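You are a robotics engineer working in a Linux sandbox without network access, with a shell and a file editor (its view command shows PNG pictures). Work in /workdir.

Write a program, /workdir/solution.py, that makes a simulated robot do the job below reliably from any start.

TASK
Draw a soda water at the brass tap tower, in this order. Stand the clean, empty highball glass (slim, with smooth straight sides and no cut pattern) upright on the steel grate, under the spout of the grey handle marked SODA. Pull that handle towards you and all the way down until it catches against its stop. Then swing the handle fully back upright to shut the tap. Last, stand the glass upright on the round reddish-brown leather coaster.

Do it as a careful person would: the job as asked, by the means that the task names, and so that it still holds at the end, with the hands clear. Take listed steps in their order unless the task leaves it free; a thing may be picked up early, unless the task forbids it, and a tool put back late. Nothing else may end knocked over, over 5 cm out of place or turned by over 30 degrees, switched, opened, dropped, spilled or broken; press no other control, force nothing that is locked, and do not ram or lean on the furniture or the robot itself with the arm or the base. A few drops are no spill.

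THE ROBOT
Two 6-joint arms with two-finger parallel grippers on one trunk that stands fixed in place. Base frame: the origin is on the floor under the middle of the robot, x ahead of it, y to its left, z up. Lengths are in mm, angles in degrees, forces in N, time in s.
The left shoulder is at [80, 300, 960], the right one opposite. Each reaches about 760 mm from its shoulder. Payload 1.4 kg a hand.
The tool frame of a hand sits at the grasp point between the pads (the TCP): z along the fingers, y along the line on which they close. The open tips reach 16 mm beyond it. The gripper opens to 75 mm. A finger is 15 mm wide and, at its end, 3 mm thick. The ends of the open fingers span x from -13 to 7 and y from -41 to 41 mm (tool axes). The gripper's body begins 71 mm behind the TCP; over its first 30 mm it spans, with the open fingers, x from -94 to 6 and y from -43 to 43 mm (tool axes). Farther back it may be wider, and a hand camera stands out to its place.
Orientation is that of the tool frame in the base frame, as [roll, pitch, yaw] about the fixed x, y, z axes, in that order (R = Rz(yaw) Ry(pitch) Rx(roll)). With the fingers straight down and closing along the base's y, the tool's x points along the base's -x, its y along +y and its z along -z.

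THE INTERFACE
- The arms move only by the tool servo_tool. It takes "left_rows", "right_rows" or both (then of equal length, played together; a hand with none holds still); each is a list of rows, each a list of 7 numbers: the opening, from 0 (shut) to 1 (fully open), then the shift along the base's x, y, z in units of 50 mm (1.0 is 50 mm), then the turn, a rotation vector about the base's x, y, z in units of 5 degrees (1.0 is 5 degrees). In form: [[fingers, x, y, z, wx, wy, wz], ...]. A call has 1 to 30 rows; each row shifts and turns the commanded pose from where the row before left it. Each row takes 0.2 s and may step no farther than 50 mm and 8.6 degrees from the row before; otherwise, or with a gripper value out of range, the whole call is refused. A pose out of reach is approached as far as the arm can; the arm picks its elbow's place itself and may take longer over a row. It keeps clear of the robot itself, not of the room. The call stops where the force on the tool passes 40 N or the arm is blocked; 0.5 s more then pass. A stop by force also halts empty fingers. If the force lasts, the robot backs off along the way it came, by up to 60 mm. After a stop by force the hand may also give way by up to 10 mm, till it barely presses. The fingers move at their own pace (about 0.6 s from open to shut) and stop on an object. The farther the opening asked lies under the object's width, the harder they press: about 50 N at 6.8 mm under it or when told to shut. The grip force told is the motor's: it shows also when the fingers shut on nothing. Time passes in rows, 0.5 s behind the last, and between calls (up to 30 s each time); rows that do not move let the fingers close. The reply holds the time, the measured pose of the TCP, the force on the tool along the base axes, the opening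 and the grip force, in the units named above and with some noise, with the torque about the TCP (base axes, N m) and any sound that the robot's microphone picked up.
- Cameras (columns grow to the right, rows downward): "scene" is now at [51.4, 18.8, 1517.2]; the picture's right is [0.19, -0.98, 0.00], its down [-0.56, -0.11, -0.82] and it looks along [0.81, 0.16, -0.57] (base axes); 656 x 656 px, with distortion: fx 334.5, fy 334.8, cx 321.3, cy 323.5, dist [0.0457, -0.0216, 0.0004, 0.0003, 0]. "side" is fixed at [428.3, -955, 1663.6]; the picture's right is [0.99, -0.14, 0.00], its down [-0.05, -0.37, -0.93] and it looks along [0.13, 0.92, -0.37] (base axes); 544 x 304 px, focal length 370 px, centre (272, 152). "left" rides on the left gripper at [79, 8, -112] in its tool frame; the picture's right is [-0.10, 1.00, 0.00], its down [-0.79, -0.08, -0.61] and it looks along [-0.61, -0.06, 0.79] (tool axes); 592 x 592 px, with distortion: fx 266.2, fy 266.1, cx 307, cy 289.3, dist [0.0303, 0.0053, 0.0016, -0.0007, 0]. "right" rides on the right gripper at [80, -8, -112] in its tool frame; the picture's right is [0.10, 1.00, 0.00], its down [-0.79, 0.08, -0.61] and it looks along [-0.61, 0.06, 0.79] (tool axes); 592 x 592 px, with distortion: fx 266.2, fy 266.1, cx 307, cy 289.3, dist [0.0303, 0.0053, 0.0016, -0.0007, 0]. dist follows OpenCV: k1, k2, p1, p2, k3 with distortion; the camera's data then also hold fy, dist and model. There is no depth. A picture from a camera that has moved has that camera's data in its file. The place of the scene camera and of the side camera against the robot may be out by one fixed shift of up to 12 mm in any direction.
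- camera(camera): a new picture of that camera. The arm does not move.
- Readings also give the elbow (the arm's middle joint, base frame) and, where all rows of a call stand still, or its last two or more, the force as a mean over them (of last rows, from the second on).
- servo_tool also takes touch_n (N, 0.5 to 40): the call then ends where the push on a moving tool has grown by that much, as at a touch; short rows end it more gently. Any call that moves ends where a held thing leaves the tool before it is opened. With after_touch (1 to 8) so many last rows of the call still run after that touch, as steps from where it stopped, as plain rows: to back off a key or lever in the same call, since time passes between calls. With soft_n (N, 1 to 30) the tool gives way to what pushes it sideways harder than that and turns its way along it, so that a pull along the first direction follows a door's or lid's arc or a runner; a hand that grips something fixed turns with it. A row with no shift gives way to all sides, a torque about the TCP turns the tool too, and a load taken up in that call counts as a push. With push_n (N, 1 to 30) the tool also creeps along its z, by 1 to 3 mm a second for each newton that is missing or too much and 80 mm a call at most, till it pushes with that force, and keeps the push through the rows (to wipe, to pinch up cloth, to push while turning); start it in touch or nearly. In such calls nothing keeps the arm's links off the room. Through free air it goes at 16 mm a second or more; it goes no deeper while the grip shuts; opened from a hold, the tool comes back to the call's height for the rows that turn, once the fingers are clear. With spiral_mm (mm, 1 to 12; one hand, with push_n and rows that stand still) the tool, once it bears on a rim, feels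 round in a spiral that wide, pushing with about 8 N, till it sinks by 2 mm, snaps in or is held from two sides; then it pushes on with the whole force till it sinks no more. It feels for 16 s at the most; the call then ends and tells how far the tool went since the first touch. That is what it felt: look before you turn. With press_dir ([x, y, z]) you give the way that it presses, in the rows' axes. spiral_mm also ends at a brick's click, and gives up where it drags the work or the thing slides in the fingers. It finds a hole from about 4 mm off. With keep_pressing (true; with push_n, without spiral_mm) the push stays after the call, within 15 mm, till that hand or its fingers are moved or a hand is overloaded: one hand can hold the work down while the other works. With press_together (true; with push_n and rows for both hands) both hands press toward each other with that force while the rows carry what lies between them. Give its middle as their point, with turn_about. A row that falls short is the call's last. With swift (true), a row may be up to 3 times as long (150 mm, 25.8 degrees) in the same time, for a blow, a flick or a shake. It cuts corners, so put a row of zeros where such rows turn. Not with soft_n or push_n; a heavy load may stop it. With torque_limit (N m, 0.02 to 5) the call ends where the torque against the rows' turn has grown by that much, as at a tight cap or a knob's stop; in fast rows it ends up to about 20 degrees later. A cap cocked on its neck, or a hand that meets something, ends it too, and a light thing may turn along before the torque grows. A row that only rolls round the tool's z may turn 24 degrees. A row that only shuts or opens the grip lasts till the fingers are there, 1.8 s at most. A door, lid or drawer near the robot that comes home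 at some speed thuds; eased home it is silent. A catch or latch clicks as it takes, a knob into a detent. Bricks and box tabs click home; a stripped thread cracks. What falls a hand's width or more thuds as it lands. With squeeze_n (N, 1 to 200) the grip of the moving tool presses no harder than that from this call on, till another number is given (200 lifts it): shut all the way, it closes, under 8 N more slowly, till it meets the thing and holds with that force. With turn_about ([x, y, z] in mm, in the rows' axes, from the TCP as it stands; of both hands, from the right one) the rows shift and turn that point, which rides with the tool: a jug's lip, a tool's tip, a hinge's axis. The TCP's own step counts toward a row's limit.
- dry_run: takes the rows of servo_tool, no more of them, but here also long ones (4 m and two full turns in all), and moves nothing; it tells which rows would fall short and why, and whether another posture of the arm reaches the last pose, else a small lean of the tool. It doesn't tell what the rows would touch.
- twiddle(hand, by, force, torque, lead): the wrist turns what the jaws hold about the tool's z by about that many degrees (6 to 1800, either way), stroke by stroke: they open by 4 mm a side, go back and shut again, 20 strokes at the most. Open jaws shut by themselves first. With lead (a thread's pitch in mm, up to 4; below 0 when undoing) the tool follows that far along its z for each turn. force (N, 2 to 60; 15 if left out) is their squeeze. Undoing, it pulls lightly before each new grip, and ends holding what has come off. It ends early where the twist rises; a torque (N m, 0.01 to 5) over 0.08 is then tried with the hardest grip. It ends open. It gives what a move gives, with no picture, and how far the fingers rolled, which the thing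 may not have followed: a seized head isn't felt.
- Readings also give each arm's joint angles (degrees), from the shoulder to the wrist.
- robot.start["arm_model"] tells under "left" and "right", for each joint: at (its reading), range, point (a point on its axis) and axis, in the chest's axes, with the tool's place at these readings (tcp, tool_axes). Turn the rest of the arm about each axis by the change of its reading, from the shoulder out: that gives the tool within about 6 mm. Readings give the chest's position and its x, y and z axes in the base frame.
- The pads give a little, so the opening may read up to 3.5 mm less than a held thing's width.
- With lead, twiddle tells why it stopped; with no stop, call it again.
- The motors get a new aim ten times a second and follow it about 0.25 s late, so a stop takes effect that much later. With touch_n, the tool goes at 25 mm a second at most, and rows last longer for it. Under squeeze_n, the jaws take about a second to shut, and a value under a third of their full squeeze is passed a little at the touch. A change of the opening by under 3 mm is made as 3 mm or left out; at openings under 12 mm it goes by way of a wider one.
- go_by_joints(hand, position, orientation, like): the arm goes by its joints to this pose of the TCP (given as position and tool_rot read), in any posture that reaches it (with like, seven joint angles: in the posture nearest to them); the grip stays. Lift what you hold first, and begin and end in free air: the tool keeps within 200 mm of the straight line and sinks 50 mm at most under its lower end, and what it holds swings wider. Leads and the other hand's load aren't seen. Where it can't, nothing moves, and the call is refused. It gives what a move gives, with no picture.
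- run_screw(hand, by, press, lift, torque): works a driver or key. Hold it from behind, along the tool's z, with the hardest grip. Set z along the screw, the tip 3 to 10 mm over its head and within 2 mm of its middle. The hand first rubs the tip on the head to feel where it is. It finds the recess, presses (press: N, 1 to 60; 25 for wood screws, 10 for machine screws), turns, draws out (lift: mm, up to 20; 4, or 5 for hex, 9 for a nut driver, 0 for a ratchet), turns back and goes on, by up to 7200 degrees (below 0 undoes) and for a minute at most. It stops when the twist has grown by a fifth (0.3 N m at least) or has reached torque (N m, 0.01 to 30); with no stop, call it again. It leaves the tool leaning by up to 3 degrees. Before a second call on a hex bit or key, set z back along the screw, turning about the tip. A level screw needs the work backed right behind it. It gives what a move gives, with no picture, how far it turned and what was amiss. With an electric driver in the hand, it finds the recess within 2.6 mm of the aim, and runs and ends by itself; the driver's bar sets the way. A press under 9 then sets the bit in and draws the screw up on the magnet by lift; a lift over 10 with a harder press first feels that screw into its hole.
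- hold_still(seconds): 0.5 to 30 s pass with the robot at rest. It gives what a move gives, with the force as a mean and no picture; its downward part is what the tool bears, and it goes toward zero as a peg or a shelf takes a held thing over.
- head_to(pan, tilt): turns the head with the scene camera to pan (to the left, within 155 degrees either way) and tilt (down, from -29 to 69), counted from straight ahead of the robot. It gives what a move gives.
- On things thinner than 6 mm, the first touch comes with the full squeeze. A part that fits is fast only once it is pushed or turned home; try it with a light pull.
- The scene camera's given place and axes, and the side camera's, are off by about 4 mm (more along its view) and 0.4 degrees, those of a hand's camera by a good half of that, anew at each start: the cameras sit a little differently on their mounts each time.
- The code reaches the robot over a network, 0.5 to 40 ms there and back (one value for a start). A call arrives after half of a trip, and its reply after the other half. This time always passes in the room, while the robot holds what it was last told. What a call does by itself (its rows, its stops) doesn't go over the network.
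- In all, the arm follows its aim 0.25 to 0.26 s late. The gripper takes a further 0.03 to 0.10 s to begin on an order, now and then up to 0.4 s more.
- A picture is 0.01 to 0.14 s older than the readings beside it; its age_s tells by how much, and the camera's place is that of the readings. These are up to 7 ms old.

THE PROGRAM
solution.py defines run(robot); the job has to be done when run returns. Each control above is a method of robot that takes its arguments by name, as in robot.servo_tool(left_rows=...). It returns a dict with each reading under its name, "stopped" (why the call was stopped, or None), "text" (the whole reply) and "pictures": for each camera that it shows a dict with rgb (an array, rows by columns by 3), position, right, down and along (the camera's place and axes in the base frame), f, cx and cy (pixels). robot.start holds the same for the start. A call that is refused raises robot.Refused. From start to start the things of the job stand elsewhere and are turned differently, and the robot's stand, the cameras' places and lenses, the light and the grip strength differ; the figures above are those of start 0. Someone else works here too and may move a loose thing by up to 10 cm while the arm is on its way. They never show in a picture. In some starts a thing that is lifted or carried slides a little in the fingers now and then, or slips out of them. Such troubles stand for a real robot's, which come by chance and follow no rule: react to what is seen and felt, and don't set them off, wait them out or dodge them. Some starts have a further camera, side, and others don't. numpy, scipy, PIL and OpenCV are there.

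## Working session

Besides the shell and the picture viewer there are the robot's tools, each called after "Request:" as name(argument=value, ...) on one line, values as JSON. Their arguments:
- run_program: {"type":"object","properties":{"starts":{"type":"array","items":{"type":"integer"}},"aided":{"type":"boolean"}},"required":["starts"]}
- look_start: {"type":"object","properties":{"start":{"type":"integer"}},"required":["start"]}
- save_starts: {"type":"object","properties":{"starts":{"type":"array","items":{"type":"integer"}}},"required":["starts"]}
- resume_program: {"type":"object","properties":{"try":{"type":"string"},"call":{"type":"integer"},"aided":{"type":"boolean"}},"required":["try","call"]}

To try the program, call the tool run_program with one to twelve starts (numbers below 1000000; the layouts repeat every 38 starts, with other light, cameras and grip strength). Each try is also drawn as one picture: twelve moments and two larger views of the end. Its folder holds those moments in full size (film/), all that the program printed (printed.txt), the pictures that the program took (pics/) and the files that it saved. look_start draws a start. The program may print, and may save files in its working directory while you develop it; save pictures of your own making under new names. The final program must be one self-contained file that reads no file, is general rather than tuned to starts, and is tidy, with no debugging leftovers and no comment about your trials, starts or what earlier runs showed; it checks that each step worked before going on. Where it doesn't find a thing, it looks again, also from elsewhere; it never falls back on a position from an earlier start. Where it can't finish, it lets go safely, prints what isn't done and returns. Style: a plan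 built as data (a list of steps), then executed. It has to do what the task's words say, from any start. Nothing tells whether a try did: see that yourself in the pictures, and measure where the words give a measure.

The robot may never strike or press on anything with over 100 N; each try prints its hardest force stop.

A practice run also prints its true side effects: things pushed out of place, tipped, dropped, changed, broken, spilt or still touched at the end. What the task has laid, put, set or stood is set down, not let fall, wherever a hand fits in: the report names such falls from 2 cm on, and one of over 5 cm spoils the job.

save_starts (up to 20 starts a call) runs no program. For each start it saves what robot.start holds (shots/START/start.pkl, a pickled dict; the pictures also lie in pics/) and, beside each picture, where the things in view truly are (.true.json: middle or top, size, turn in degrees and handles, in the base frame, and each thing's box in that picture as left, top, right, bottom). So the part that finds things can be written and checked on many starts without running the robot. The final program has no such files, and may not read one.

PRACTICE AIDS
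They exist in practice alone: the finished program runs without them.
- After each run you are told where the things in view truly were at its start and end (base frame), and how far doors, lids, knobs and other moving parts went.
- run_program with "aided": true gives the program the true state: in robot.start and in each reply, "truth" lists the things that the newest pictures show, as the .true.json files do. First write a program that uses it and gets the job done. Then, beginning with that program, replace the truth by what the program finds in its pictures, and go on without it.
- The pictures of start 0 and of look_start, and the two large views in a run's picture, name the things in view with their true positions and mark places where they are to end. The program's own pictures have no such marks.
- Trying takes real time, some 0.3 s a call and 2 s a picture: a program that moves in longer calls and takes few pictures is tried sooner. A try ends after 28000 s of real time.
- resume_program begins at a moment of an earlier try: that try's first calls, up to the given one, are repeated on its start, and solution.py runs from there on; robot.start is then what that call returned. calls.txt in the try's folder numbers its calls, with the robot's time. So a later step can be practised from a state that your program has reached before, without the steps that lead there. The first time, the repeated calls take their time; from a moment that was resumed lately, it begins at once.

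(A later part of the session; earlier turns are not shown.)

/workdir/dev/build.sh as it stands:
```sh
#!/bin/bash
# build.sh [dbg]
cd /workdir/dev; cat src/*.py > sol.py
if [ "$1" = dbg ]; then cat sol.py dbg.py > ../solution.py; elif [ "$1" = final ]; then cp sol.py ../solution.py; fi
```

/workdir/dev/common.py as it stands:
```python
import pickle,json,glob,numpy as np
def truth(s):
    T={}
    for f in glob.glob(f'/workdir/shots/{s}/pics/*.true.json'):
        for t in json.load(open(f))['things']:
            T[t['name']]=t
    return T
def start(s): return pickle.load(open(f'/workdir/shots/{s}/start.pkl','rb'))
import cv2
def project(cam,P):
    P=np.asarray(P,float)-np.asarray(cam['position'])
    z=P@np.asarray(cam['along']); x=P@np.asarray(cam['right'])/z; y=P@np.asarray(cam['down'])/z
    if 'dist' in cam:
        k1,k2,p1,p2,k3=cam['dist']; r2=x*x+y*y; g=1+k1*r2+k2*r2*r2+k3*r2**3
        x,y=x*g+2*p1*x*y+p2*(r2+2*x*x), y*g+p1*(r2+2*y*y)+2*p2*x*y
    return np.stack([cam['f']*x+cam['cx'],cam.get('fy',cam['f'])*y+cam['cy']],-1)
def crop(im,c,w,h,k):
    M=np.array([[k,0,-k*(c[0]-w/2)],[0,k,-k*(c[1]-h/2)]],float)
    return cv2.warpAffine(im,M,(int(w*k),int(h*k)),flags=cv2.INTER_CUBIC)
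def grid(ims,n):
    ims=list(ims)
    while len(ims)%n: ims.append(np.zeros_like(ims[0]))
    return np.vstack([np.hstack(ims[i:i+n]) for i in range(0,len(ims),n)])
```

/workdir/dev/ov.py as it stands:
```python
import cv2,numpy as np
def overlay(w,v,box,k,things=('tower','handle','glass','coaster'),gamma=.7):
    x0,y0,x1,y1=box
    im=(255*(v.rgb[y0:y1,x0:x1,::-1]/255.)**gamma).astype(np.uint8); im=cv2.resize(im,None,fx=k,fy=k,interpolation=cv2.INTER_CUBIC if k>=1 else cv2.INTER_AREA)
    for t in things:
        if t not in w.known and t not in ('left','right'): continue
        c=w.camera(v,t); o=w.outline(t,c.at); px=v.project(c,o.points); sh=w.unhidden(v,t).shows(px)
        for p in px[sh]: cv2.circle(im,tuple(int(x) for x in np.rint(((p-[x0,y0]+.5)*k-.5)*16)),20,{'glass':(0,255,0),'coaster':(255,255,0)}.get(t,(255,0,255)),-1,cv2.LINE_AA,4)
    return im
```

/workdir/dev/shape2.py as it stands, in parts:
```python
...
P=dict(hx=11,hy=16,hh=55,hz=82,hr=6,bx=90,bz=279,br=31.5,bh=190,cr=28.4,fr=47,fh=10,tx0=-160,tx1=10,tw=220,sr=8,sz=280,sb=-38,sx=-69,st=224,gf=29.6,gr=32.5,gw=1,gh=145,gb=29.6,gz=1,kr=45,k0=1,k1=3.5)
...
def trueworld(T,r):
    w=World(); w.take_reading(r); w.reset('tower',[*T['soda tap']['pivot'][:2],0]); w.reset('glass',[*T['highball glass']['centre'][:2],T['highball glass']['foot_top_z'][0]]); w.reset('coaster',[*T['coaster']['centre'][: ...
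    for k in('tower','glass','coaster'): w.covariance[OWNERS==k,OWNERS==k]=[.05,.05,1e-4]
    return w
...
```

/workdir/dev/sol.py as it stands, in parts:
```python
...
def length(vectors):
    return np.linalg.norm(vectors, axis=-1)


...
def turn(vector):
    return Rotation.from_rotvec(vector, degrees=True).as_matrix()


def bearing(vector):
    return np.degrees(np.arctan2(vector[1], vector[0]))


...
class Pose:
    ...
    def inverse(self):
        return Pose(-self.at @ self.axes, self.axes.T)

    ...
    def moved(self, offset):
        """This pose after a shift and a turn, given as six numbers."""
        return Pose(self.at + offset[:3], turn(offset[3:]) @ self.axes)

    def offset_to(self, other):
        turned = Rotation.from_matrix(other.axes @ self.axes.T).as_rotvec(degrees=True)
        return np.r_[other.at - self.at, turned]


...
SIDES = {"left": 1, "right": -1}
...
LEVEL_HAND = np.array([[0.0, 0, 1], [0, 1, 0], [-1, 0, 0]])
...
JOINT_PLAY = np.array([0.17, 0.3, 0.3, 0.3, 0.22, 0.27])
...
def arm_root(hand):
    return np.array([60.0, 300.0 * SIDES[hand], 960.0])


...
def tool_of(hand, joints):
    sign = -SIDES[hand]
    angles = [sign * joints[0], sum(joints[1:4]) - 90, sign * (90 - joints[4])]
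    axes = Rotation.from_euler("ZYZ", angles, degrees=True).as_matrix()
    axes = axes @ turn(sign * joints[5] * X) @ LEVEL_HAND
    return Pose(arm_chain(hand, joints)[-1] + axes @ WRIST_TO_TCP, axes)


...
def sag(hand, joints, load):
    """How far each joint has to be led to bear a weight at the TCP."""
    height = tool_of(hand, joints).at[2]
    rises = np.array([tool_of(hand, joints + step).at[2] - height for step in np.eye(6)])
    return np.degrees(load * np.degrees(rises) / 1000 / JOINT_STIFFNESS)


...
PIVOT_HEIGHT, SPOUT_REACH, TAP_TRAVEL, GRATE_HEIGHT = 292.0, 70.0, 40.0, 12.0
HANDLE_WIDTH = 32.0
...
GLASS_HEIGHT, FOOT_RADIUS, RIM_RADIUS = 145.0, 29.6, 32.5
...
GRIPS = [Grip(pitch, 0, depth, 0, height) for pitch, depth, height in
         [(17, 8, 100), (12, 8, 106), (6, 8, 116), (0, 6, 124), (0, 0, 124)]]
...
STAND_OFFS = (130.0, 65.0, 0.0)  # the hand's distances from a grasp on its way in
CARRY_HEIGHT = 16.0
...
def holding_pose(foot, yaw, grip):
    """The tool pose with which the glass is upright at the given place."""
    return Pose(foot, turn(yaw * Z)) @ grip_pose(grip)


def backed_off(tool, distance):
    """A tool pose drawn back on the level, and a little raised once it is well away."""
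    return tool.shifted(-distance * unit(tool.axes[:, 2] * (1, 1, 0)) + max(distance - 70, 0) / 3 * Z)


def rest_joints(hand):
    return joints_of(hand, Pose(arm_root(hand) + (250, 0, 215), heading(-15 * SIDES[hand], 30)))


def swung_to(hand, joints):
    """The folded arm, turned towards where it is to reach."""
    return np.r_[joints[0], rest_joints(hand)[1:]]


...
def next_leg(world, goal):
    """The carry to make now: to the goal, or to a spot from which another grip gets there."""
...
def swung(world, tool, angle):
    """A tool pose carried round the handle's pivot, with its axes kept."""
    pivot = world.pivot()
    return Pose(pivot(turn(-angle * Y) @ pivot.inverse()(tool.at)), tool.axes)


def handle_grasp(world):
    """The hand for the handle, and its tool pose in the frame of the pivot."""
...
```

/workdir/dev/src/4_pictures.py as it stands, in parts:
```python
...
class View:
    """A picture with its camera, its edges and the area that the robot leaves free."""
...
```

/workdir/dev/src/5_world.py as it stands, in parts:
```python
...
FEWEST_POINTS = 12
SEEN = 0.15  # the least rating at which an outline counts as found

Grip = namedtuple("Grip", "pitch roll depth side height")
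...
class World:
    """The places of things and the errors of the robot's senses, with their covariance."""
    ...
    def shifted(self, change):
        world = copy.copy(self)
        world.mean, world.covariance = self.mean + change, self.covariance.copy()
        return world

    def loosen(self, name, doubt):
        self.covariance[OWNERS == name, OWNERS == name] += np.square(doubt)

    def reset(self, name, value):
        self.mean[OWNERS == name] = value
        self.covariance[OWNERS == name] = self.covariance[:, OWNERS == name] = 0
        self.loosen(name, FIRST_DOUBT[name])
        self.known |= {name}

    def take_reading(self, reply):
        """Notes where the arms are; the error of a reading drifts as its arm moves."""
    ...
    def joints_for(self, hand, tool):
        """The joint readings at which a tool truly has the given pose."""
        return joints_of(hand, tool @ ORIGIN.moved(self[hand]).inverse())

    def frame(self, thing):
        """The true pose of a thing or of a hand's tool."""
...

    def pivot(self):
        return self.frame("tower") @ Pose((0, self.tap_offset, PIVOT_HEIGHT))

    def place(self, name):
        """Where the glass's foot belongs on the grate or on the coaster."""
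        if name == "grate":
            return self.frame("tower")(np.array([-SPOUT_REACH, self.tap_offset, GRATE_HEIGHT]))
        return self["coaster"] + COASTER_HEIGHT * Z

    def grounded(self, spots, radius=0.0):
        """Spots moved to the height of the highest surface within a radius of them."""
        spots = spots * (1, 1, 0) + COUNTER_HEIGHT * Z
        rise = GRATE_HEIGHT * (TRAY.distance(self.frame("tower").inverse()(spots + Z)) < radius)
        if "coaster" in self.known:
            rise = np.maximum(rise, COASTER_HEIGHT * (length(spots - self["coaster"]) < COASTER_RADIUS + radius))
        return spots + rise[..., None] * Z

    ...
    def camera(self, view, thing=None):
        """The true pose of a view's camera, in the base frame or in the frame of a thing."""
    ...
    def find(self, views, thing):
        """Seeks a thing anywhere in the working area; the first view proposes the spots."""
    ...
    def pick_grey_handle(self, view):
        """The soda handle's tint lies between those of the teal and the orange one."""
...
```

```bash
cd /workdir/dev && python - <<'EOF'
s=open('src/5_world.py').read()
s=s.replace("SEEN = 0.15","SEEN = 0.19")
s=s.replace('''    def pivot(self):''','''    def take_glass(self, hand):
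        """From now on the glass goes with the hand, whose pads have centred it."""
        tool = self.frame(hand)
        _, pitch, yaw = Rotation.from_matrix(tool.axes @ LEVEL_HAND.T).as_euler("xyz", degrees=True)
        depth, _, height = (tool.at - self["glass"]) @ turn(yaw * Z)
        self.reset("grip", Grip(pitch, 0, depth, 0, height))
        self.holder = hand

    def leave_glass(self):
        self.reset("glass", self.grounded(self.frame("glass").at))
        self.holder = None

    def pivot(self):''')
open('src/5_world.py','w').write(s)
EOF
cat > src/7_rig.py <<'EOF'
# ---------------------------------------------------------------------------- moving and looking

ROW_TIME, ROWS_PER_CALL = 0.2, 30
ROW_UNITS = np.array([50, 50, 50, 5, 5, 5])
FAST, STEADY, SLOW = 200.0, 80.0, 30.0  # mm per second
HAND_DRIFT = np.array([0.7, 0.7, 0.7, 0.2, 0.2, 0.2])


class Upset(Exception):
    """Something is not as expected; it is worth looking again and trying anew."""


class Unfinished(Exception):
    """A step cannot be done."""


def size(offset):
    """The larger of an offset's shift and its turn, a degree counting as 6 mm."""
    return max(length(offset[:3]), 6 * length(offset[3:]))


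def paced(hand, postures, speed):
    """Resamples a chain of postures to one for each row, easing in and out."""
    tools = [tool_of(hand, joints) for joints in postures]
    run = np.cumsum([0] + [size(a.offset_to(b)) + 1e-6 for a, b in zip(tools, tools[1:])])
    times = np.linspace(0, 1, int(1.5 * run[-1] / (speed * ROW_TIME)) + 2)[1:]
    marks = run[-1] * times ** 2 * (3 - 2 * times)
    return np.array([np.interp(marks, run, column) for column in np.transpose(postures)]).T


class Arm:
    """What an arm was last told. The command leads the arm by the joints' play and their sag."""

    def __init__(self, hand, command):
        self.hand, self.command = hand, command
        self.opening, self.play, self.load = 1.0, np.zeros(6), 0.0

    def aim(self, joints):
        return tool_of(self.hand, joints + self.play + sag(self.hand, joints, self.load))


class Rig:
    """The robot's controls, joined to the belief that they keep up to date."""

    def __init__(self, robot):
        self.robot, self.world = robot, World()
        self.note(robot.start)
        self.arms = {hand: Arm(hand, self.world.read_tools[hand]) for hand in SIDES}

    def note(self, reply):
        self.reading = reply
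        self.world.take_reading(reply)

    def width(self, hand):
        return self.reading[hand + "_grip_width"]

    def send(self, hand, steps, **options):
        arm = self.arms[hand]
        for first in range(0, len(steps), ROWS_PER_CALL):
            rows = []
            for step in steps[first:first + ROWS_PER_CALL]:
                arm.command = arm.command.moved(step)
                rows.append([arm.opening] + (step / ROW_UNITS).tolist())
            self.note(self.robot.servo_tool(**{hand + "_rows": rows}, **options))
            if self.reading["stopped"] or "out of reach" in self.reading["text"]:
                arm.command = arm.aim(self.world.joints[hand])
                raise Upset(f"the {hand} arm stopped: {self.reading['stopped'] or 'out of reach'}")

    def follow(self, hand, postures, load=None):
        """Moves through one posture a row, while the load that it allows for changes evenly."""
        arm, joints = self.arms[hand], self.world.joints[hand]
        loads = np.linspace(arm.load, arm.load if load is None else load, len(postures) + 1)[1:]
        aims = [arm.aim(joints)]
        for posture, borne in zip(postures, loads):
            arm.play = np.clip(arm.play + 3 * (posture - joints), -JOINT_PLAY, JOINT_PLAY)
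            arm.load, joints = borne, posture
            aims.append(arm.aim(posture))
        self.send(hand, [a.offset_to(b) for a, b in zip(aims, aims[1:])])

    def glide(self, hand, poses, speed, load=None):
        """Moves the tool on straight lines through true poses."""
        last, postures = self.world.frame(hand), [self.world.joints[hand]]
        for pose in poses:
            offset = last.offset_to(pose)
            shares = np.linspace(0, 1, int(size(offset) / 12) + 2)[1:]
            postures += [self.world.joints_for(hand, last.moved(share * offset)) for share in shares]
            last = pose
        self.follow(hand, paced(hand, postures, speed), load)

    def settle(self, hand, pose):
        """Takes up what the soft joints have left between the tool and a pose."""
        for _ in range(3):
            miss = self.world.frame(hand).offset_to(pose)
            if length(miss[:3]) > 2 or length(miss[3:]) > 0.8:
                self.glide(hand, [pose], STEADY)

    def travel(self, hand, *postures):
        """Moves by the joints, through free air."""
        chain = [self.world.joints[hand], *postures]
        self.follow(hand, paced(hand, np.vstack([np.linspace(a, b, 20) for a, b in zip(chain, postures)]), FAST))

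    def reach_out(self, hand, tool):
        joints = self.world.joints_for(hand, tool)
        self.travel(hand, swung_to(hand, joints), joints)

    def withdraw(self, hand):
        """Backs an open hand away from its work and folds the arm."""
        tool = self.world.frame(hand)
        room = length((tool.at - arm_root(hand))[:2]) - 260
        if room > 20:
            self.glide(hand, [backed_off(tool, min(distance, room)) for distance in STAND_OFFS[1::-1]], STEADY)
        self.travel(hand, swung_to(hand, self.world.joints[hand]), rest_joints(hand))

    def close(self, hand, squeeze):
        arm = self.arms[hand]
        arm.opening, arm.command = 0.0, arm.aim(self.world.joints[hand])
        self.send(hand, np.zeros((3, 6)), squeeze_n=squeeze)

    def relax(self, hand, rows=4):
        """Takes the lead off an arm whose hand is borne by something, so that it will not spring."""
        arm = self.arms[hand]
        arm.play, arm.load = np.zeros(6), 0.0
        self.send(hand, [arm.command.offset_to(self.world.read_tools[hand]) / rows] * rows)

    def open(self, hand):
        self.arms[hand].opening = 1.0
        self.send(hand, np.zeros((3, 6)))

    def view(self, name):
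        """Takes a picture and corrects the pose of its camera by the tower."""
        view = View(name, self.robot.camera(camera=name)["pictures"][name])
        if name in SIDES:
            self.world.loosen(name, HAND_DRIFT)
        if "tower" in self.world.known:
            self.sees(view, "tower")
        return view

    def accept(self, match):
        if match.rating > SEEN:
            self.world = match.world
        return match.rating > SEEN

    def sees(self, view, thing):
        return self.accept(self.world.match(view, thing))

    def finds(self, views, thing):
        return self.accept(self.world.find(views, thing))

    def turn_head(self, pan, tilt):
        self.note(self.robot.head_to(pan=float(pan), tilt=float(tilt)))
        self.world.loosen("scene", (1, 1, 1, 0.15, 0.15, 0.15))


EOF
cat > src/8_job.py <<'EOF'
# ---------------------------------------------------------------------------- the job

EMPTY_WEIGHT, FILLED_WEIGHT = 2.2, 4.0
GLASS_SQUEEZE, HANDLE_SQUEEZE = 40, 35
POUR_TIME = 5.0  # from the start of the pull to the start of the push
PLACE_TOLERANCE = 9.0
MOVED = 14.0  # a thing found this far from where it was has been moved
TRIES = 8


class Bartender(Rig):
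    def __init__(self, robot):
        super().__init__(robot)
        self.glass_weight = EMPTY_WEIGHT
        self.tap_hand = self.upright_hold = None

    # Finding things

    def find_tower(self):
        for hand in SIDES:
            self.sees(self.view(hand), hand)
            self.travel(hand, rest_joints(hand))
        for pan, tilt in ((10, 38), (35, 35), (-20, 35), (10, 25)):
            self.turn_head(pan, tilt)
            view = self.view("scene")
            match = self.world.find([view], "tower")
            if match.rating > SEEN + 0.04:
                self.world = match.world
                self.world.pick_grey_handle(view)
                return
        raise Unfinished("the tap tower is not in sight")

    def look_around(self, *things):
        """Finds loose things with all three cameras, from other places if need be."""
        for pan, tilt, swing in ((0, 0, 0), (8, 42, 20), (-10, 45, -12), (25, 40, 35)):
            if swing:
                self.turn_head(pan, tilt)
                for hand in SIDES:
                    self.travel(hand, swung_to(hand, [swing]))
            views = [self.view(name) for name in ("scene", *SIDES)]
            missing = [thing for thing in things if not self.finds(views, thing)]
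            for hand in SIDES if swing else ():
                self.travel(hand, rest_joints(hand))
            if things[0] not in missing:
                return
        raise Unfinished(f"the {things[0]} is not in sight")

    def miss(self, place):
        return length((self.world.frame("glass").at - self.world.place(place))[:2])

    def check_standing_glass(self, hand):
        before = self.world["glass"]
        view = self.view(hand)
        self.world.loosen("glass", (3, 3, 0))
        if not self.sees(view, "glass") or length(self.world["glass"] - before) > MOVED:
            raise Upset("the glass is not where it was")
        return view

    def check_held_glass(self, hand):
        if self.width(hand) < 2 * FOOT_RADIUS - 6:
            raise Upset("the glass has slipped out")
        view = self.view(hand)
        self.world.loosen("grip", Grip(pitch=3, roll=0.3, depth=3, side=0.2, height=5))
        self.sees(view, "glass")
        return view

    def check_coaster(self, hand_view):
        """Follows the coaster as long as enough of it is in sight."""
        before = self.world["coaster"]
        match = self.world.find([self.view("scene"), hand_view], "coaster")
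        if match.rating > SEEN + 0.08:
            self.world = match.world
        if length(self.world["coaster"] - before) > MOVED:
            raise Upset("the coaster is not where it was")

    # Moving the glass

    def stand_glass_on(self, place):
        """Carries the glass, if need be in several legs, until it is seen standing in its place."""
        for _ in range(TRIES):
            try:
                if not self.world.holder:
                    self.look_around("glass", "coaster")
                    if place == "coaster" and "coaster" not in self.world.known:
                        self.look_around("coaster")
                    if self.miss(place) < PLACE_TOLERANCE:
                        return
                leg = next_leg(self.world, self.world.place(place))
                if leg.cost == np.inf:
                    raise Unfinished(f"no way to carry the glass to the {place}")
                if not self.world.holder:
                    self.pick_up(leg.start)
                self.carry(leg, place if length(leg.end.foot - self.world.place(place)) < MOVED else None)
                self.withdraw(leg.start.hand)
            except Upset as upset:
                print(f"Trying again: {upset}.")
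                self.recover()
        raise Unfinished(f"the glass does not stand on the {place}")

    def pick_up(self, stance):
        hand = stance.hand

        def pose_at(distance):
            return backed_off(holding_pose(self.world["glass"], stance.yaw, stance.grip), distance)

        self.reach_out(hand, pose_at(STAND_OFFS[0]))
        for distance in STAND_OFFS:
            self.glide(hand, [pose_at(distance)], STEADY)
            self.check_standing_glass(hand)
            self.settle(hand, pose_at(distance))
        self.close(hand, GLASS_SQUEEZE)
        if abs(self.width(hand) - 2 * RIM_RADIUS) > 9:
            raise Upset("the fingers did not close on the glass")
        self.world.take_glass(hand)
        self.glide(hand, [self.world.frame(hand).shifted(CARRY_HEIGHT * Z)], SLOW, load=self.glass_weight)
        self.world.loosen(hand, 4 * HAND_DRIFT)

    def carry(self, leg, place):
        """Carries the held glass along a leg, watching it on the way, and sets it down."""
        hand = leg.start.hand

        def pose_at(foot, yaw):
            return holding_pose(foot, yaw, self.world["grip"])

        def look():
            view = self.check_held_glass(hand)
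            if place == "coaster":
                self.check_coaster(view)

        for first in range(0, len(leg.stops) - 1, 4):
            look()
            self.settle(hand, pose_at(*leg.stops[first]))
            self.glide(hand, [pose_at(*stop) for stop in leg.stops[first + 1:first + 5]], STEADY)
        for height in (8, 1):
            look()
            pose = pose_at((self.world.place(place) if place else leg.end.foot) + height * Z, leg.end.yaw)
            self.settle(hand, pose.shifted((8 - height) * Z))
        self.glide(hand, [pose], SLOW)
        self.set_down(hand)

    def set_down(self, hand):
        """Lets the surface take the glass's weight, and only then opens the fingers."""
        for _ in range(6):
            height = self.world.frame(hand).at[2]
            self.relax(hand, rows=10)
            if height - self.world.frame(hand).at[2] < 2:
                break
        self.world.leave_glass()
        self.open(hand)
        self.world.loosen(hand, 4 * HAND_DRIFT)

    def recover(self):
        """Frees the hands, but for one that still holds the glass."""
        holder = self.world.holder
        if holder and self.width(holder) < 2 * FOOT_RADIUS - 6:
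            self.world.leave_glass()
        for hand in SIDES:
            if hand != self.world.holder:
                self.relax(hand)
                self.open(hand)
                self.withdraw(hand)

    # Working the tap

    def take_handle(self):
        for _ in range(TRIES):
            hand, grasp = handle_grasp(self.world)
            if not hand:
                raise Unfinished("the soda handle is out of reach")
            try:
                self.close_on_handle(hand, grasp)
                others = [self.view(name) for name in ("scene", *SIDES) if name != hand]
                if not self.finds(others, "glass") or self.miss("grate") > MOVED:
                    raise Upset("the glass is not under the spout")
                self.tap_hand, self.upright_hold = hand, self.world.frame(hand)
                return
            except Upset as upset:
                print(f"Trying again: {upset}.")
                self.recover()
                self.stand_glass_on("grate")
        raise Unfinished("no hold on the soda handle")

    def close_on_handle(self, hand, grasp):
        def pose_at(distance):
            return backed_off(self.world.pivot() @ grasp, distance)

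        self.reach_out(hand, pose_at(STAND_OFFS[0]))
        for distance in STAND_OFFS[1:]:
            if not self.sees(self.view(hand), "handle"):
                raise Upset("the soda handle is not in sight")
            self.glide(hand, [pose_at(distance)], STEADY)
            self.settle(hand, pose_at(distance))
        self.close(hand, HANDLE_SQUEEZE)
        self.check_handle_hold(hand)

    def check_handle_hold(self, hand):
        if abs(self.width(hand) - HANDLE_WIDTH) > 7:
            raise Upset("the fingers do not hold the handle")

    def handle_angle(self):
        """How far the hand has gone round the pivot since it took hold."""
        into_pivot = self.world.pivot().inverse()
        now, then = (into_pivot(tool.at) for tool in (self.world.frame(self.tap_hand), self.upright_hold))
        return bearing(now[::2]) - bearing(then[::2])

    def swing_to_stop(self, stop):
        """Swings the held handle until it no longer follows; tells whether that was at its stop."""
        hand, way = self.tap_hand, 1 if stop else -1
        pressed = 0.0
        for _ in range(10):
            angle = self.handle_angle()
            step = max(way * (stop - angle), 0) + 3
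            arc = angle + way * np.linspace(0, step, int(step / 8) + 2)[1:]
            try:
                self.glide(hand, [swung(self.world, self.upright_hold, each) for each in arc], 1.2 * STEADY)
            except Upset:
                pressed = np.inf
            gained = way * (self.handle_angle() - angle)
            pressed = pressed + step - gained if gained < 0.6 * step else 0.0
            if pressed > 3.5 and way * (stop - self.handle_angle()) < 2:
                return abs(self.width(hand) - HANDLE_WIDTH) < 7
        return False

    def open_tap(self):
        until = self.reading["time_s"] + POUR_TIME
        self.glass_weight = FILLED_WEIGHT
        if not self.swing_to_stop(TAP_TRAVEL):
            raise Unfinished("the handle did not reach its stop")
        self.note(self.robot.hold_still(seconds=max(until - self.reading["time_s"], 0.5)))

    def shut_tap(self):
        hand = self.tap_hand
        for _ in range(3):
            self.swing_to_stop(0)
            self.relax(hand)
            self.open(hand)
            self.tap_hand = None
            self.glide(hand, [backed_off(self.world.frame(hand), STAND_OFFS[1])], STEADY)
            self.world.loosen("handle", 4)
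            seen = [self.sees(self.view(name), "handle") for name in (*SIDES, "scene")]
            if any(seen) and self.world["handle"][0] < 2.5:
                self.withdraw(hand)
                return
            self.glide(hand, [swung(self.world, self.upright_hold, self.world["handle"][0])], STEADY)
            self.close(hand, HANDLE_SQUEEZE)
            self.tap_hand = hand
        raise Unfinished("the handle is not seen upright")

    # Ending early

    def let_go(self):
        """Shuts the tap, stands the glass down where it is and frees the hands."""
        if self.tap_hand:
            self.swing_to_stop(0)
        if self.world.holder:
            self.set_down(self.world.holder)
        self.recover()


Step = namedtuple("Step", "words action arguments", defaults=[()])

PLAN = [
    Step("find the tap tower", Bartender.find_tower),
    Step("stand the glass on the grate under the soda spout", Bartender.stand_glass_on, ("grate",)),
    Step("take hold of the soda handle", Bartender.take_handle),
    Step("pull the handle down to its stop", Bartender.open_tap),
    Step("swing the handle back upright", Bartender.shut_tap),
    Step("stand the glass on the coaster", Bartender.stand_glass_on, ("coaster",)),
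]


def run(robot):
    bartender = Bartender(robot)
    for number, step in enumerate(PLAN):
        try:
            step.action(bartender, *step.arguments)
        except (Unfinished, Upset, robot.Refused) as trouble:
            print(f"Stopped: {trouble}. Not done: {'; '.join(left.words for left in PLAN[number:])}.")
            try:
                bartender.let_go()
            except (Upset, robot.Refused) as further:
                print(f"The hands could not be cleared: {further}.")
            return
    print("The soda water stands on the coaster.")
EOF
cat > dbg.py <<'EOF'


# ======== dev logging ========
import pickle as _pk, time as _tm, traceback as _tb
np.set_printoptions(precision=1,suppress=True,linewidth=220)
_f=open('log.txt','w'); _S=dict(truth={},n=0,views=[],depth=0,rig=None)
def _L(*a): print(*a,file=_f,flush=True)
def _tr():
    g=_S['truth'].pop('highball glass',None); t=_S['truth'].pop('soda tap',None); c=_S['truth'].pop('coaster',None); o=''
    if g and (g['centre'],g['tilt'])!=_S.get('g'): o+=f" |G {g['centre'][:2]} z{g['foot_top_z'][0]} t{g['tilt']}"; _S['g']=(g['centre'],g['tilt'])
    if c and c['centre']!=_S.get('c'): o+=f" |C {c['centre'][:2]}"; _S['c']=c['centre']
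    if t and abs(t['now'])!=_S.get('t'): o+=f" |tap {t['now']} {t['pivot'][:2]}"; _S['t']=abs(t['now'])
    return o
class _Robot:
    def __init__(s,r): s.r=r; s.start=r.start; s.Refused=r.Refused
    def __getattr__(s,k):
        def call(**kw):
            r=getattr(s.r,k)(**kw); _S['n']+=1; T=r.pop('truth',None) or []
            for t in (T.get('things',[]) if isinstance(T,dict) else T): _S['truth'][t['name']]=t
            if k=='camera':
                c=kw['camera']; w=_S['rig'].world
                _S['views'].append((_S['n'],c,{a:b for a,b in r['pictures'][c].items() if a!='rgb'},{a:copy.deepcopy(b) for a,b in vars(w).items() if a!='read_tools'},{a:b for a,b in _S['rig'].reading.items() if a not in('pictures','text')},dict(_S['truth'])))
                _L(f"#{_S['n']} PIC {c}{_tr()}")
            else:
                x={a:b for a,b in r.items() if 'sound' in a or 'reach' in a or 'hear' in a}
                if x or r['stopped']: _L('   !!',r['stopped'],x)
            return r
        return call
def _wrap(cls,name,after,before=None):
    old=getattr(cls,name)
    def new(self,*a,**k):
        if before: before(self,*a,**k)
        r=old(self,*a,**k); after and after(self,r,*a,**k); return r
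    setattr(cls,name,new)
def _st(s,h): return f"F{np.array(s.reading[h+'_wrist_force']).round()} w{s.width(h)}"+(f" glass {s.world.frame('glass').at}" if s.world.holder else '')+(f" ang {s.handle_angle():.1f}" if s.tap_hand else '')
def _fol(s,r,h,P,load=None):
    e=tool_of(h,P[-1]).offset_to(s.world.read_tools[h]); _L(f"#{_S['n']} {s.reading['time_s']} {h[0]} n{len(P)} at {s.world.frame(h).at.round()} err {e[:3]} {length(e[3:]):.1f} q3 {s.world.joints[h][2]:.0f}",_st(s,h))
_wrap(Rig,'follow',_fol)
for _n in('close','relax','open'): _wrap(Rig,_n,lambda s,r,h,*a,_n=_n,**k:_L(f"#{_S['n']} {s.reading['time_s']} {h[0]} {_n} at {s.world.frame(h).at}",_st(s,h)))
def _val(w,t,v):
    if t in SIDES: return w[t+' mount']
    if t=='tower': return f"{w[t]} e {w[v.name]}"
    if t=='glass' and w.holder: g=w.frame(t); return f"mid {g(72.5*Z)[:2]} z {g.at[2]:.1f} t {np.degrees(np.arccos(g.axes[2,2])):.1f} grip {w['grip']}"
    return w[t]
def _m(s,r,v,t,*a,**k):
    if not _S['depth']: _L(f"     {t} {r.rating:.2f} s{r.in_sight:.1f}",_val(r.world,t,v))
    else: _S['sub'].append(f"{r.rating:.2f}"[1:])
_wrap(World,'match',_m)
def _b(s,*a,**k): _S['depth']+=1; _S['sub']=[]
def _t(s,r,v,t,*a,**k): _S['depth']-=1; _L(f"       try {t} {r.rating:.2f} s{r.in_sight:.1f}",r.world[t],*_S['sub'])
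_wrap(World,'try_spot',_t,_b)
_wrap(World,'find',lambda s,r,v,t:_L(f"     FIND {t} {r.rating:.2f}",r.world[t]))
for _n in('stand_glass_on','take_handle','open_tap','shut_tap','recover','let_go','set_down'): _wrap(Bartender,_n,None,lambda s,*a,_n=_n,**k:_L('==',_n,*a))
_wrap(Bartender,'pick_up',None,lambda s,st:_L('== pick',st.hand,tuple(st.grip),st.foot,round(st.yaw),round(st.cost,2)))
_wrap(Bartender,'carry',None,lambda s,l,p:_L('== carry',p,l.end.foot,round(l.end.yaw),round(l.cost,2)))
PLAN=[s._replace(action=getattr(Bartender,s.action.__name__)) for s in PLAN]
_wrap(Bartender,'__init__',lambda s,r,*a:_S.update(rig=s))
_run=run; _print=print
def print(*a,**k):
    _print(*a,**k)
    if 'file' not in k: _print('>>>',*a,file=_f,flush=True)
def run(robot):
    try: _run(_Robot(robot))
    finally: _pk.dump(_S['views'],open('views.pkl','wb')); _L('cpu',round(_tm.process_time()))
EOF
./build.sh dbg; cat > t_plan.py <<'EOF'
from shape2 import *
import time
for s in range(int(sys.argv[1]),38,2):
    T=truth(s); w=trueworld(T,start(s)); w.known|={'handle'}; o=[]; t0=time.time()
    for place in('grate','coaster'):
        for k in range(3):
            l=next_leg(w,w.place(place))
            if l.cost==np.inf: o.append('NONE'); w.reset('glass',w.place(place)); break
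            tw=lambda x:round(x.yaw-bearing(x.foot-arm_root(x.hand)))
            o.append(f"{l.start.hand[0]}{GRIPS.index(l.start.grip)}({tw(l.start)},{tw(l.end)}) {l.cost:.1f}"); w.reset('glass',l.end.foot)
            if length(l.end.foot-w.place(place))<1: break
            o.append(f"via {(l.end.foot-w.frame('tower').at)[:2]}")
        o.append('|')
    h,g=handle_grasp(w)
    print(s,w['tower'][:2],T['highball glass']['centre'][:2],w['coaster'][:2],*o,h,g and (g.at[2],round(np.degrees(np.arcsin(g.axes[2,2])))),round(time.time()-t0))
EOF
export OMP_NUM_THREADS=1; python t_plan.py 0 > o0 & python t_plan.py 1 > o1; wait; cat o0 o1 | sort -n | sed 's/np.float64//g; s/\.0\b//g'
```

```text
0 [630. 270.] [694, 139] [708. -89.] l0(12,0) 2 | l0(0,0) 3.3 via [ -85. -160.] r0(0,-12) 1.6 | left ((115), 12) 3
1 [630. 170.] [523, -56] [ 696. -107.] l0(0,0) 1.5 | r1(0,0) 1.7 | left ((105), 12) 0
2 [630. 170.] [511, -19] [ 592. -142.] l0(0,0) 1.5 | r1(0,0) 1.7 | left ((105), 12) 0
3 [630. 170.] [480, -50] [ 670. -205.] l0(0,0) 1.5 | r1(0,0) 1.7 | left ((105), 12) 0
4 [630. 170.] [718, 35] [ 668. -223.] l3(24,0) 3 | r1(0,-12) 1.8 | left ((105), 12) 0
5 [630. 170.] [674, 69] [ 684. -118.] r2(0,0) 2.1 | r1(0,0) 1.7 | left ((105), 12) 0
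6 [580. 120.] [499, -155] [ 713. -149.] r0(0,0) 1.5 | r0(0,0) 1.5 | left ((115), 12) 0
7 [630. 120.] [655, -11] [ 671. -190.] r0(0,0) 1.5 | r0(0,0) 1.5 | left ((95), 12) 0
8 [580. 120.] [515, -34] [ 615. -152.] r0(0,0) 1.5 | r0(0,0) 1.5 | left ((115), 12) 0
9 [580. 120.] [486, -63] [645. -78.] r0(0,0) 1.5 | r0(0,0) 1.5 | left ((115), 12) 0
10 [580. 120.] [490, -104] [ 644. -263.] r0(0,0) 1.5 | r0(0,0) 1.5 | left ((115), 12) 0
11 [630. 170.] [496, -52] [618. -24.] l0(0,0) 1.5 | l0(0,0) 1.7 | left ((105), 12) 0
12 [580. 120.] [659, -62] [ 504. -176.] r0(0,0) 1.5 | r0(0,0) 1.5 | left ((115), 12) 0
13 [630. 170.] [633, 1] [737. -22.] l0(0,0) 1.7 | r3(-24,0) 2.5 | left ((105), 12) 0
14 [630. 170.] [510, -86] [770. -61.] l0(0,0) 1.5 | NONE | left ((105), 12) 3
15 [630. 170.] [522, -49] [ 638. -190.] l0(0,0) 1.5 | r1(0,0) 1.7 | left ((105), 12) 0
16 [630. 120.] [615, -98] [ 509. -195.] r0(0,0) 1.5 | r0(0,0) 1.5 | left ((95), 12) 0
17 [580. 120.] [442, -51] [640. -18.] l0(0,0) 1.5 | r0(0,0) 1.5 | left ((115), 12) 0
18 [630. 270.] [478, 144] [593. -36.] l0(0,0) 1.5 | l0(0,0) 1.7 | left ((115), 12) 0
19 [580. 120.] [437, -41] [683. -77.] l0(0,0) 1.5 | r0(0,0) 1.5 | left ((115), 12) 0
20 [580. 120.] [436, -115] [ 712. -148.] l0(0,0) 1.5 | r0(0,0) 1.5 | left ((115), 12) 0
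21 [580. 120.] [426, -123] [ 664. -133.] l0(0,0) 1.5 | r0(0,0) 1.5 | left ((115), 12) 0
22 [630. 270.] [516, 34] [646. -47.] l0(0,0) 1.5 | l0(0,0) 1.7 | left ((115), 12) 0
23 [580. 120.] [636, -21] [ 532. -215.] r0(0,0) 1.5 | r0(0,0) 1.5 | left ((115), 12) 0
24 [630. 170.] [456, 40] [ 666. -182.] l0(0,0) 1.5 | r1(0,0) 1.7 | left ((105), 12) 0
25 [580. 320.] [532, 193] [597. -14.] l0(0,0) 1.7 | l0(0,0) 1.7 | left ((115), 6) 0
26 [630. 120.] [470, -101] [715. -10.] l0(0,0) 1.5 | r2(0,0) 2 | left ((95), 12) 0
27 [580. 120.] [564, -103] [ 551. -237.] r0(0,0) 1.5 | r0(0,0) 1.5 | left ((115), 12) 0
28 [630. 170.] [463, -62] [729.  37.] l0(0,0) 1.5 | l4(0,24) 3 | left ((105), 12) 0
29 [630. 170.] [633, 30] [ 650. -165.] r1(0,0) 1.7 | r1(0,0) 1.7 | left ((105), 12) 0
30 [580. 120.] [611, -43] [ 638. -183.] r0(0,0) 1.5 | r0(0,0) 1.5 | left ((115), 12) 0
31 [630. 120.] [672, -79] [ 541. -178.] r0(0,0) 1.5 | r0(0,0) 1.5 | left ((95), 12) 0
32 [580.  70.] [463, -123] [ 698. -111.] r0(0,0) 1.5 | r0(0,0) 1.7 | left ((105), 12) 0
33 [580. 120.] [485, -146] [ 675. -150.] r0(0,0) 1.5 | r0(0,0) 1.5 | left ((115), 12) 0
34 [630. 170.] [713, 76] [686. -55.] l3(36,0) 3.3 | r1(0,0) 1.7 | left ((105), 12) 0
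35 [630. 270.] [643, 142] [540. -86.] l0(0,0) 1.8 | l0(0,0) 1.5 | left ((115), 12) 0
36 [580. 120.] [444, -9] [710. -78.] l0(0,0) 1.5 | r0(0,0) 1.6 | left ((115), 12) 0
37 [630. 170.] [493, -74] [736. -44.] l0(0,0) 1.5 | r3(-24,0) 2.4 | left ((105), 12) 0
```

Request:
run_program(starts=[8], aided=true)

```text
start 8: the program ran to its end; ended at 160 s after 117 calls; force stops 0; side effects: none; picture: runs/010_start8/film.png
truly, at the start (base frame, mm): highball glass middle [515.0, -34.0, 1023.0], turned 176.0 degrees; soda tap stand top [510.0, 120.0, 962.0], turned -90.0 degrees; soda tap middle [580.0, 120.0, 1324.0], turned to 0.0 degrees (shut 0.0, open 40.0); coaster middle [615.0, -152.0, 952.0], turned -67.0 degrees; glass washer power switch middle [345.0, -550.0, 854.0], turned to 36.0 degrees (shut 0.0, open 36.0); rinser star middle [460.0, 580.0, 975.0], slid to -0.0 (shut 0.0, open 8.0); napkin bundle middle [518.0, -637.0, 1040.0], turned 70.0 degrees; soda bottle middle [170.0, 570.0, 900.0], turned 90.0 degrees; water glass middle [550.0, -649.0, 1003.0], turned 90.0 degrees; tonic tap middle [580.0, 250.0, 1324.0], turned to 0.0 degrees (shut 0.0, open 40.0); pale ale tap middle [580.0, 380.0, 1324.0], turned to 0.0 degrees (shut 0.0, open 40.0); used shot glass middle [634.0, -394.0, 980.0], turned 127.0 degrees; used rocks glass middle [646.0, -461.0, 994.0], turned 114.0 degrees; whisky bottle middle [490.0, -804.0, 1077.0], turned 78.0 degrees
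truly, at the end (base frame, mm): highball glass middle [612.0, -154.0, 1026.0], turned 159.0 degrees; soda tap stand top [510.0, 120.0, 962.0], turned -90.0 degrees; soda tap middle [580.0, 120.0, 1324.0], turned to -0.0 degrees (shut 0.0, open 40.0); coaster middle [615.0, -152.0, 952.0], turned -67.0 degrees; tonic tap middle [580.0, 250.0, 1324.0], turned to 0.0 degrees (shut 0.0, open 40.0); pale ale tap middle [580.0, 380.0, 1324.0], turned to 0.0 degrees (shut 0.0, open 40.0); rinser star middle [460.0, 580.0, 975.0], slid to -0.0 (shut 0.0, open 8.0); used shot glass middle [634.0, -394.0, 980.0], turned 127.0 degrees; glass washer power switch middle [345.0, -550.0, 854.0], turned to 36.0 degrees (shut 0.0, open 36.0); napkin bundle middle [518.0, -637.0, 1040.0], turned 70.0 degrees; soda bottle middle [170.0, 570.0, 900.0], turned 90.0 degrees; used rocks glass middle [646.0, -461.0, 994.0], turned 114.0 degrees
truly, parts that move: soda tap turns from 0 (shut) to 40 (open) degrees: 0 at the start, 0 to 40 on the way, -0 at the end; glass washer power switch turns from 0 (shut) to 36 (open) degrees: 36 at the start, 36 to 36 on the way, 36 at the end; rinser star slides from 0 (shut) to 8 (open) mm: -0 at the start, -0 to -0 on the way, -0 at the end; tonic tap turns from 0 (shut) to 40 (open) degrees: 0 at the start, 0 to 0 on the way, 0 at the end; pale ale tap turns from 0 (shut) to 40 (open) degrees: 0 at the start, 0 to 0 on the way, 0 at the end
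The soda water stands on the coaster.
```

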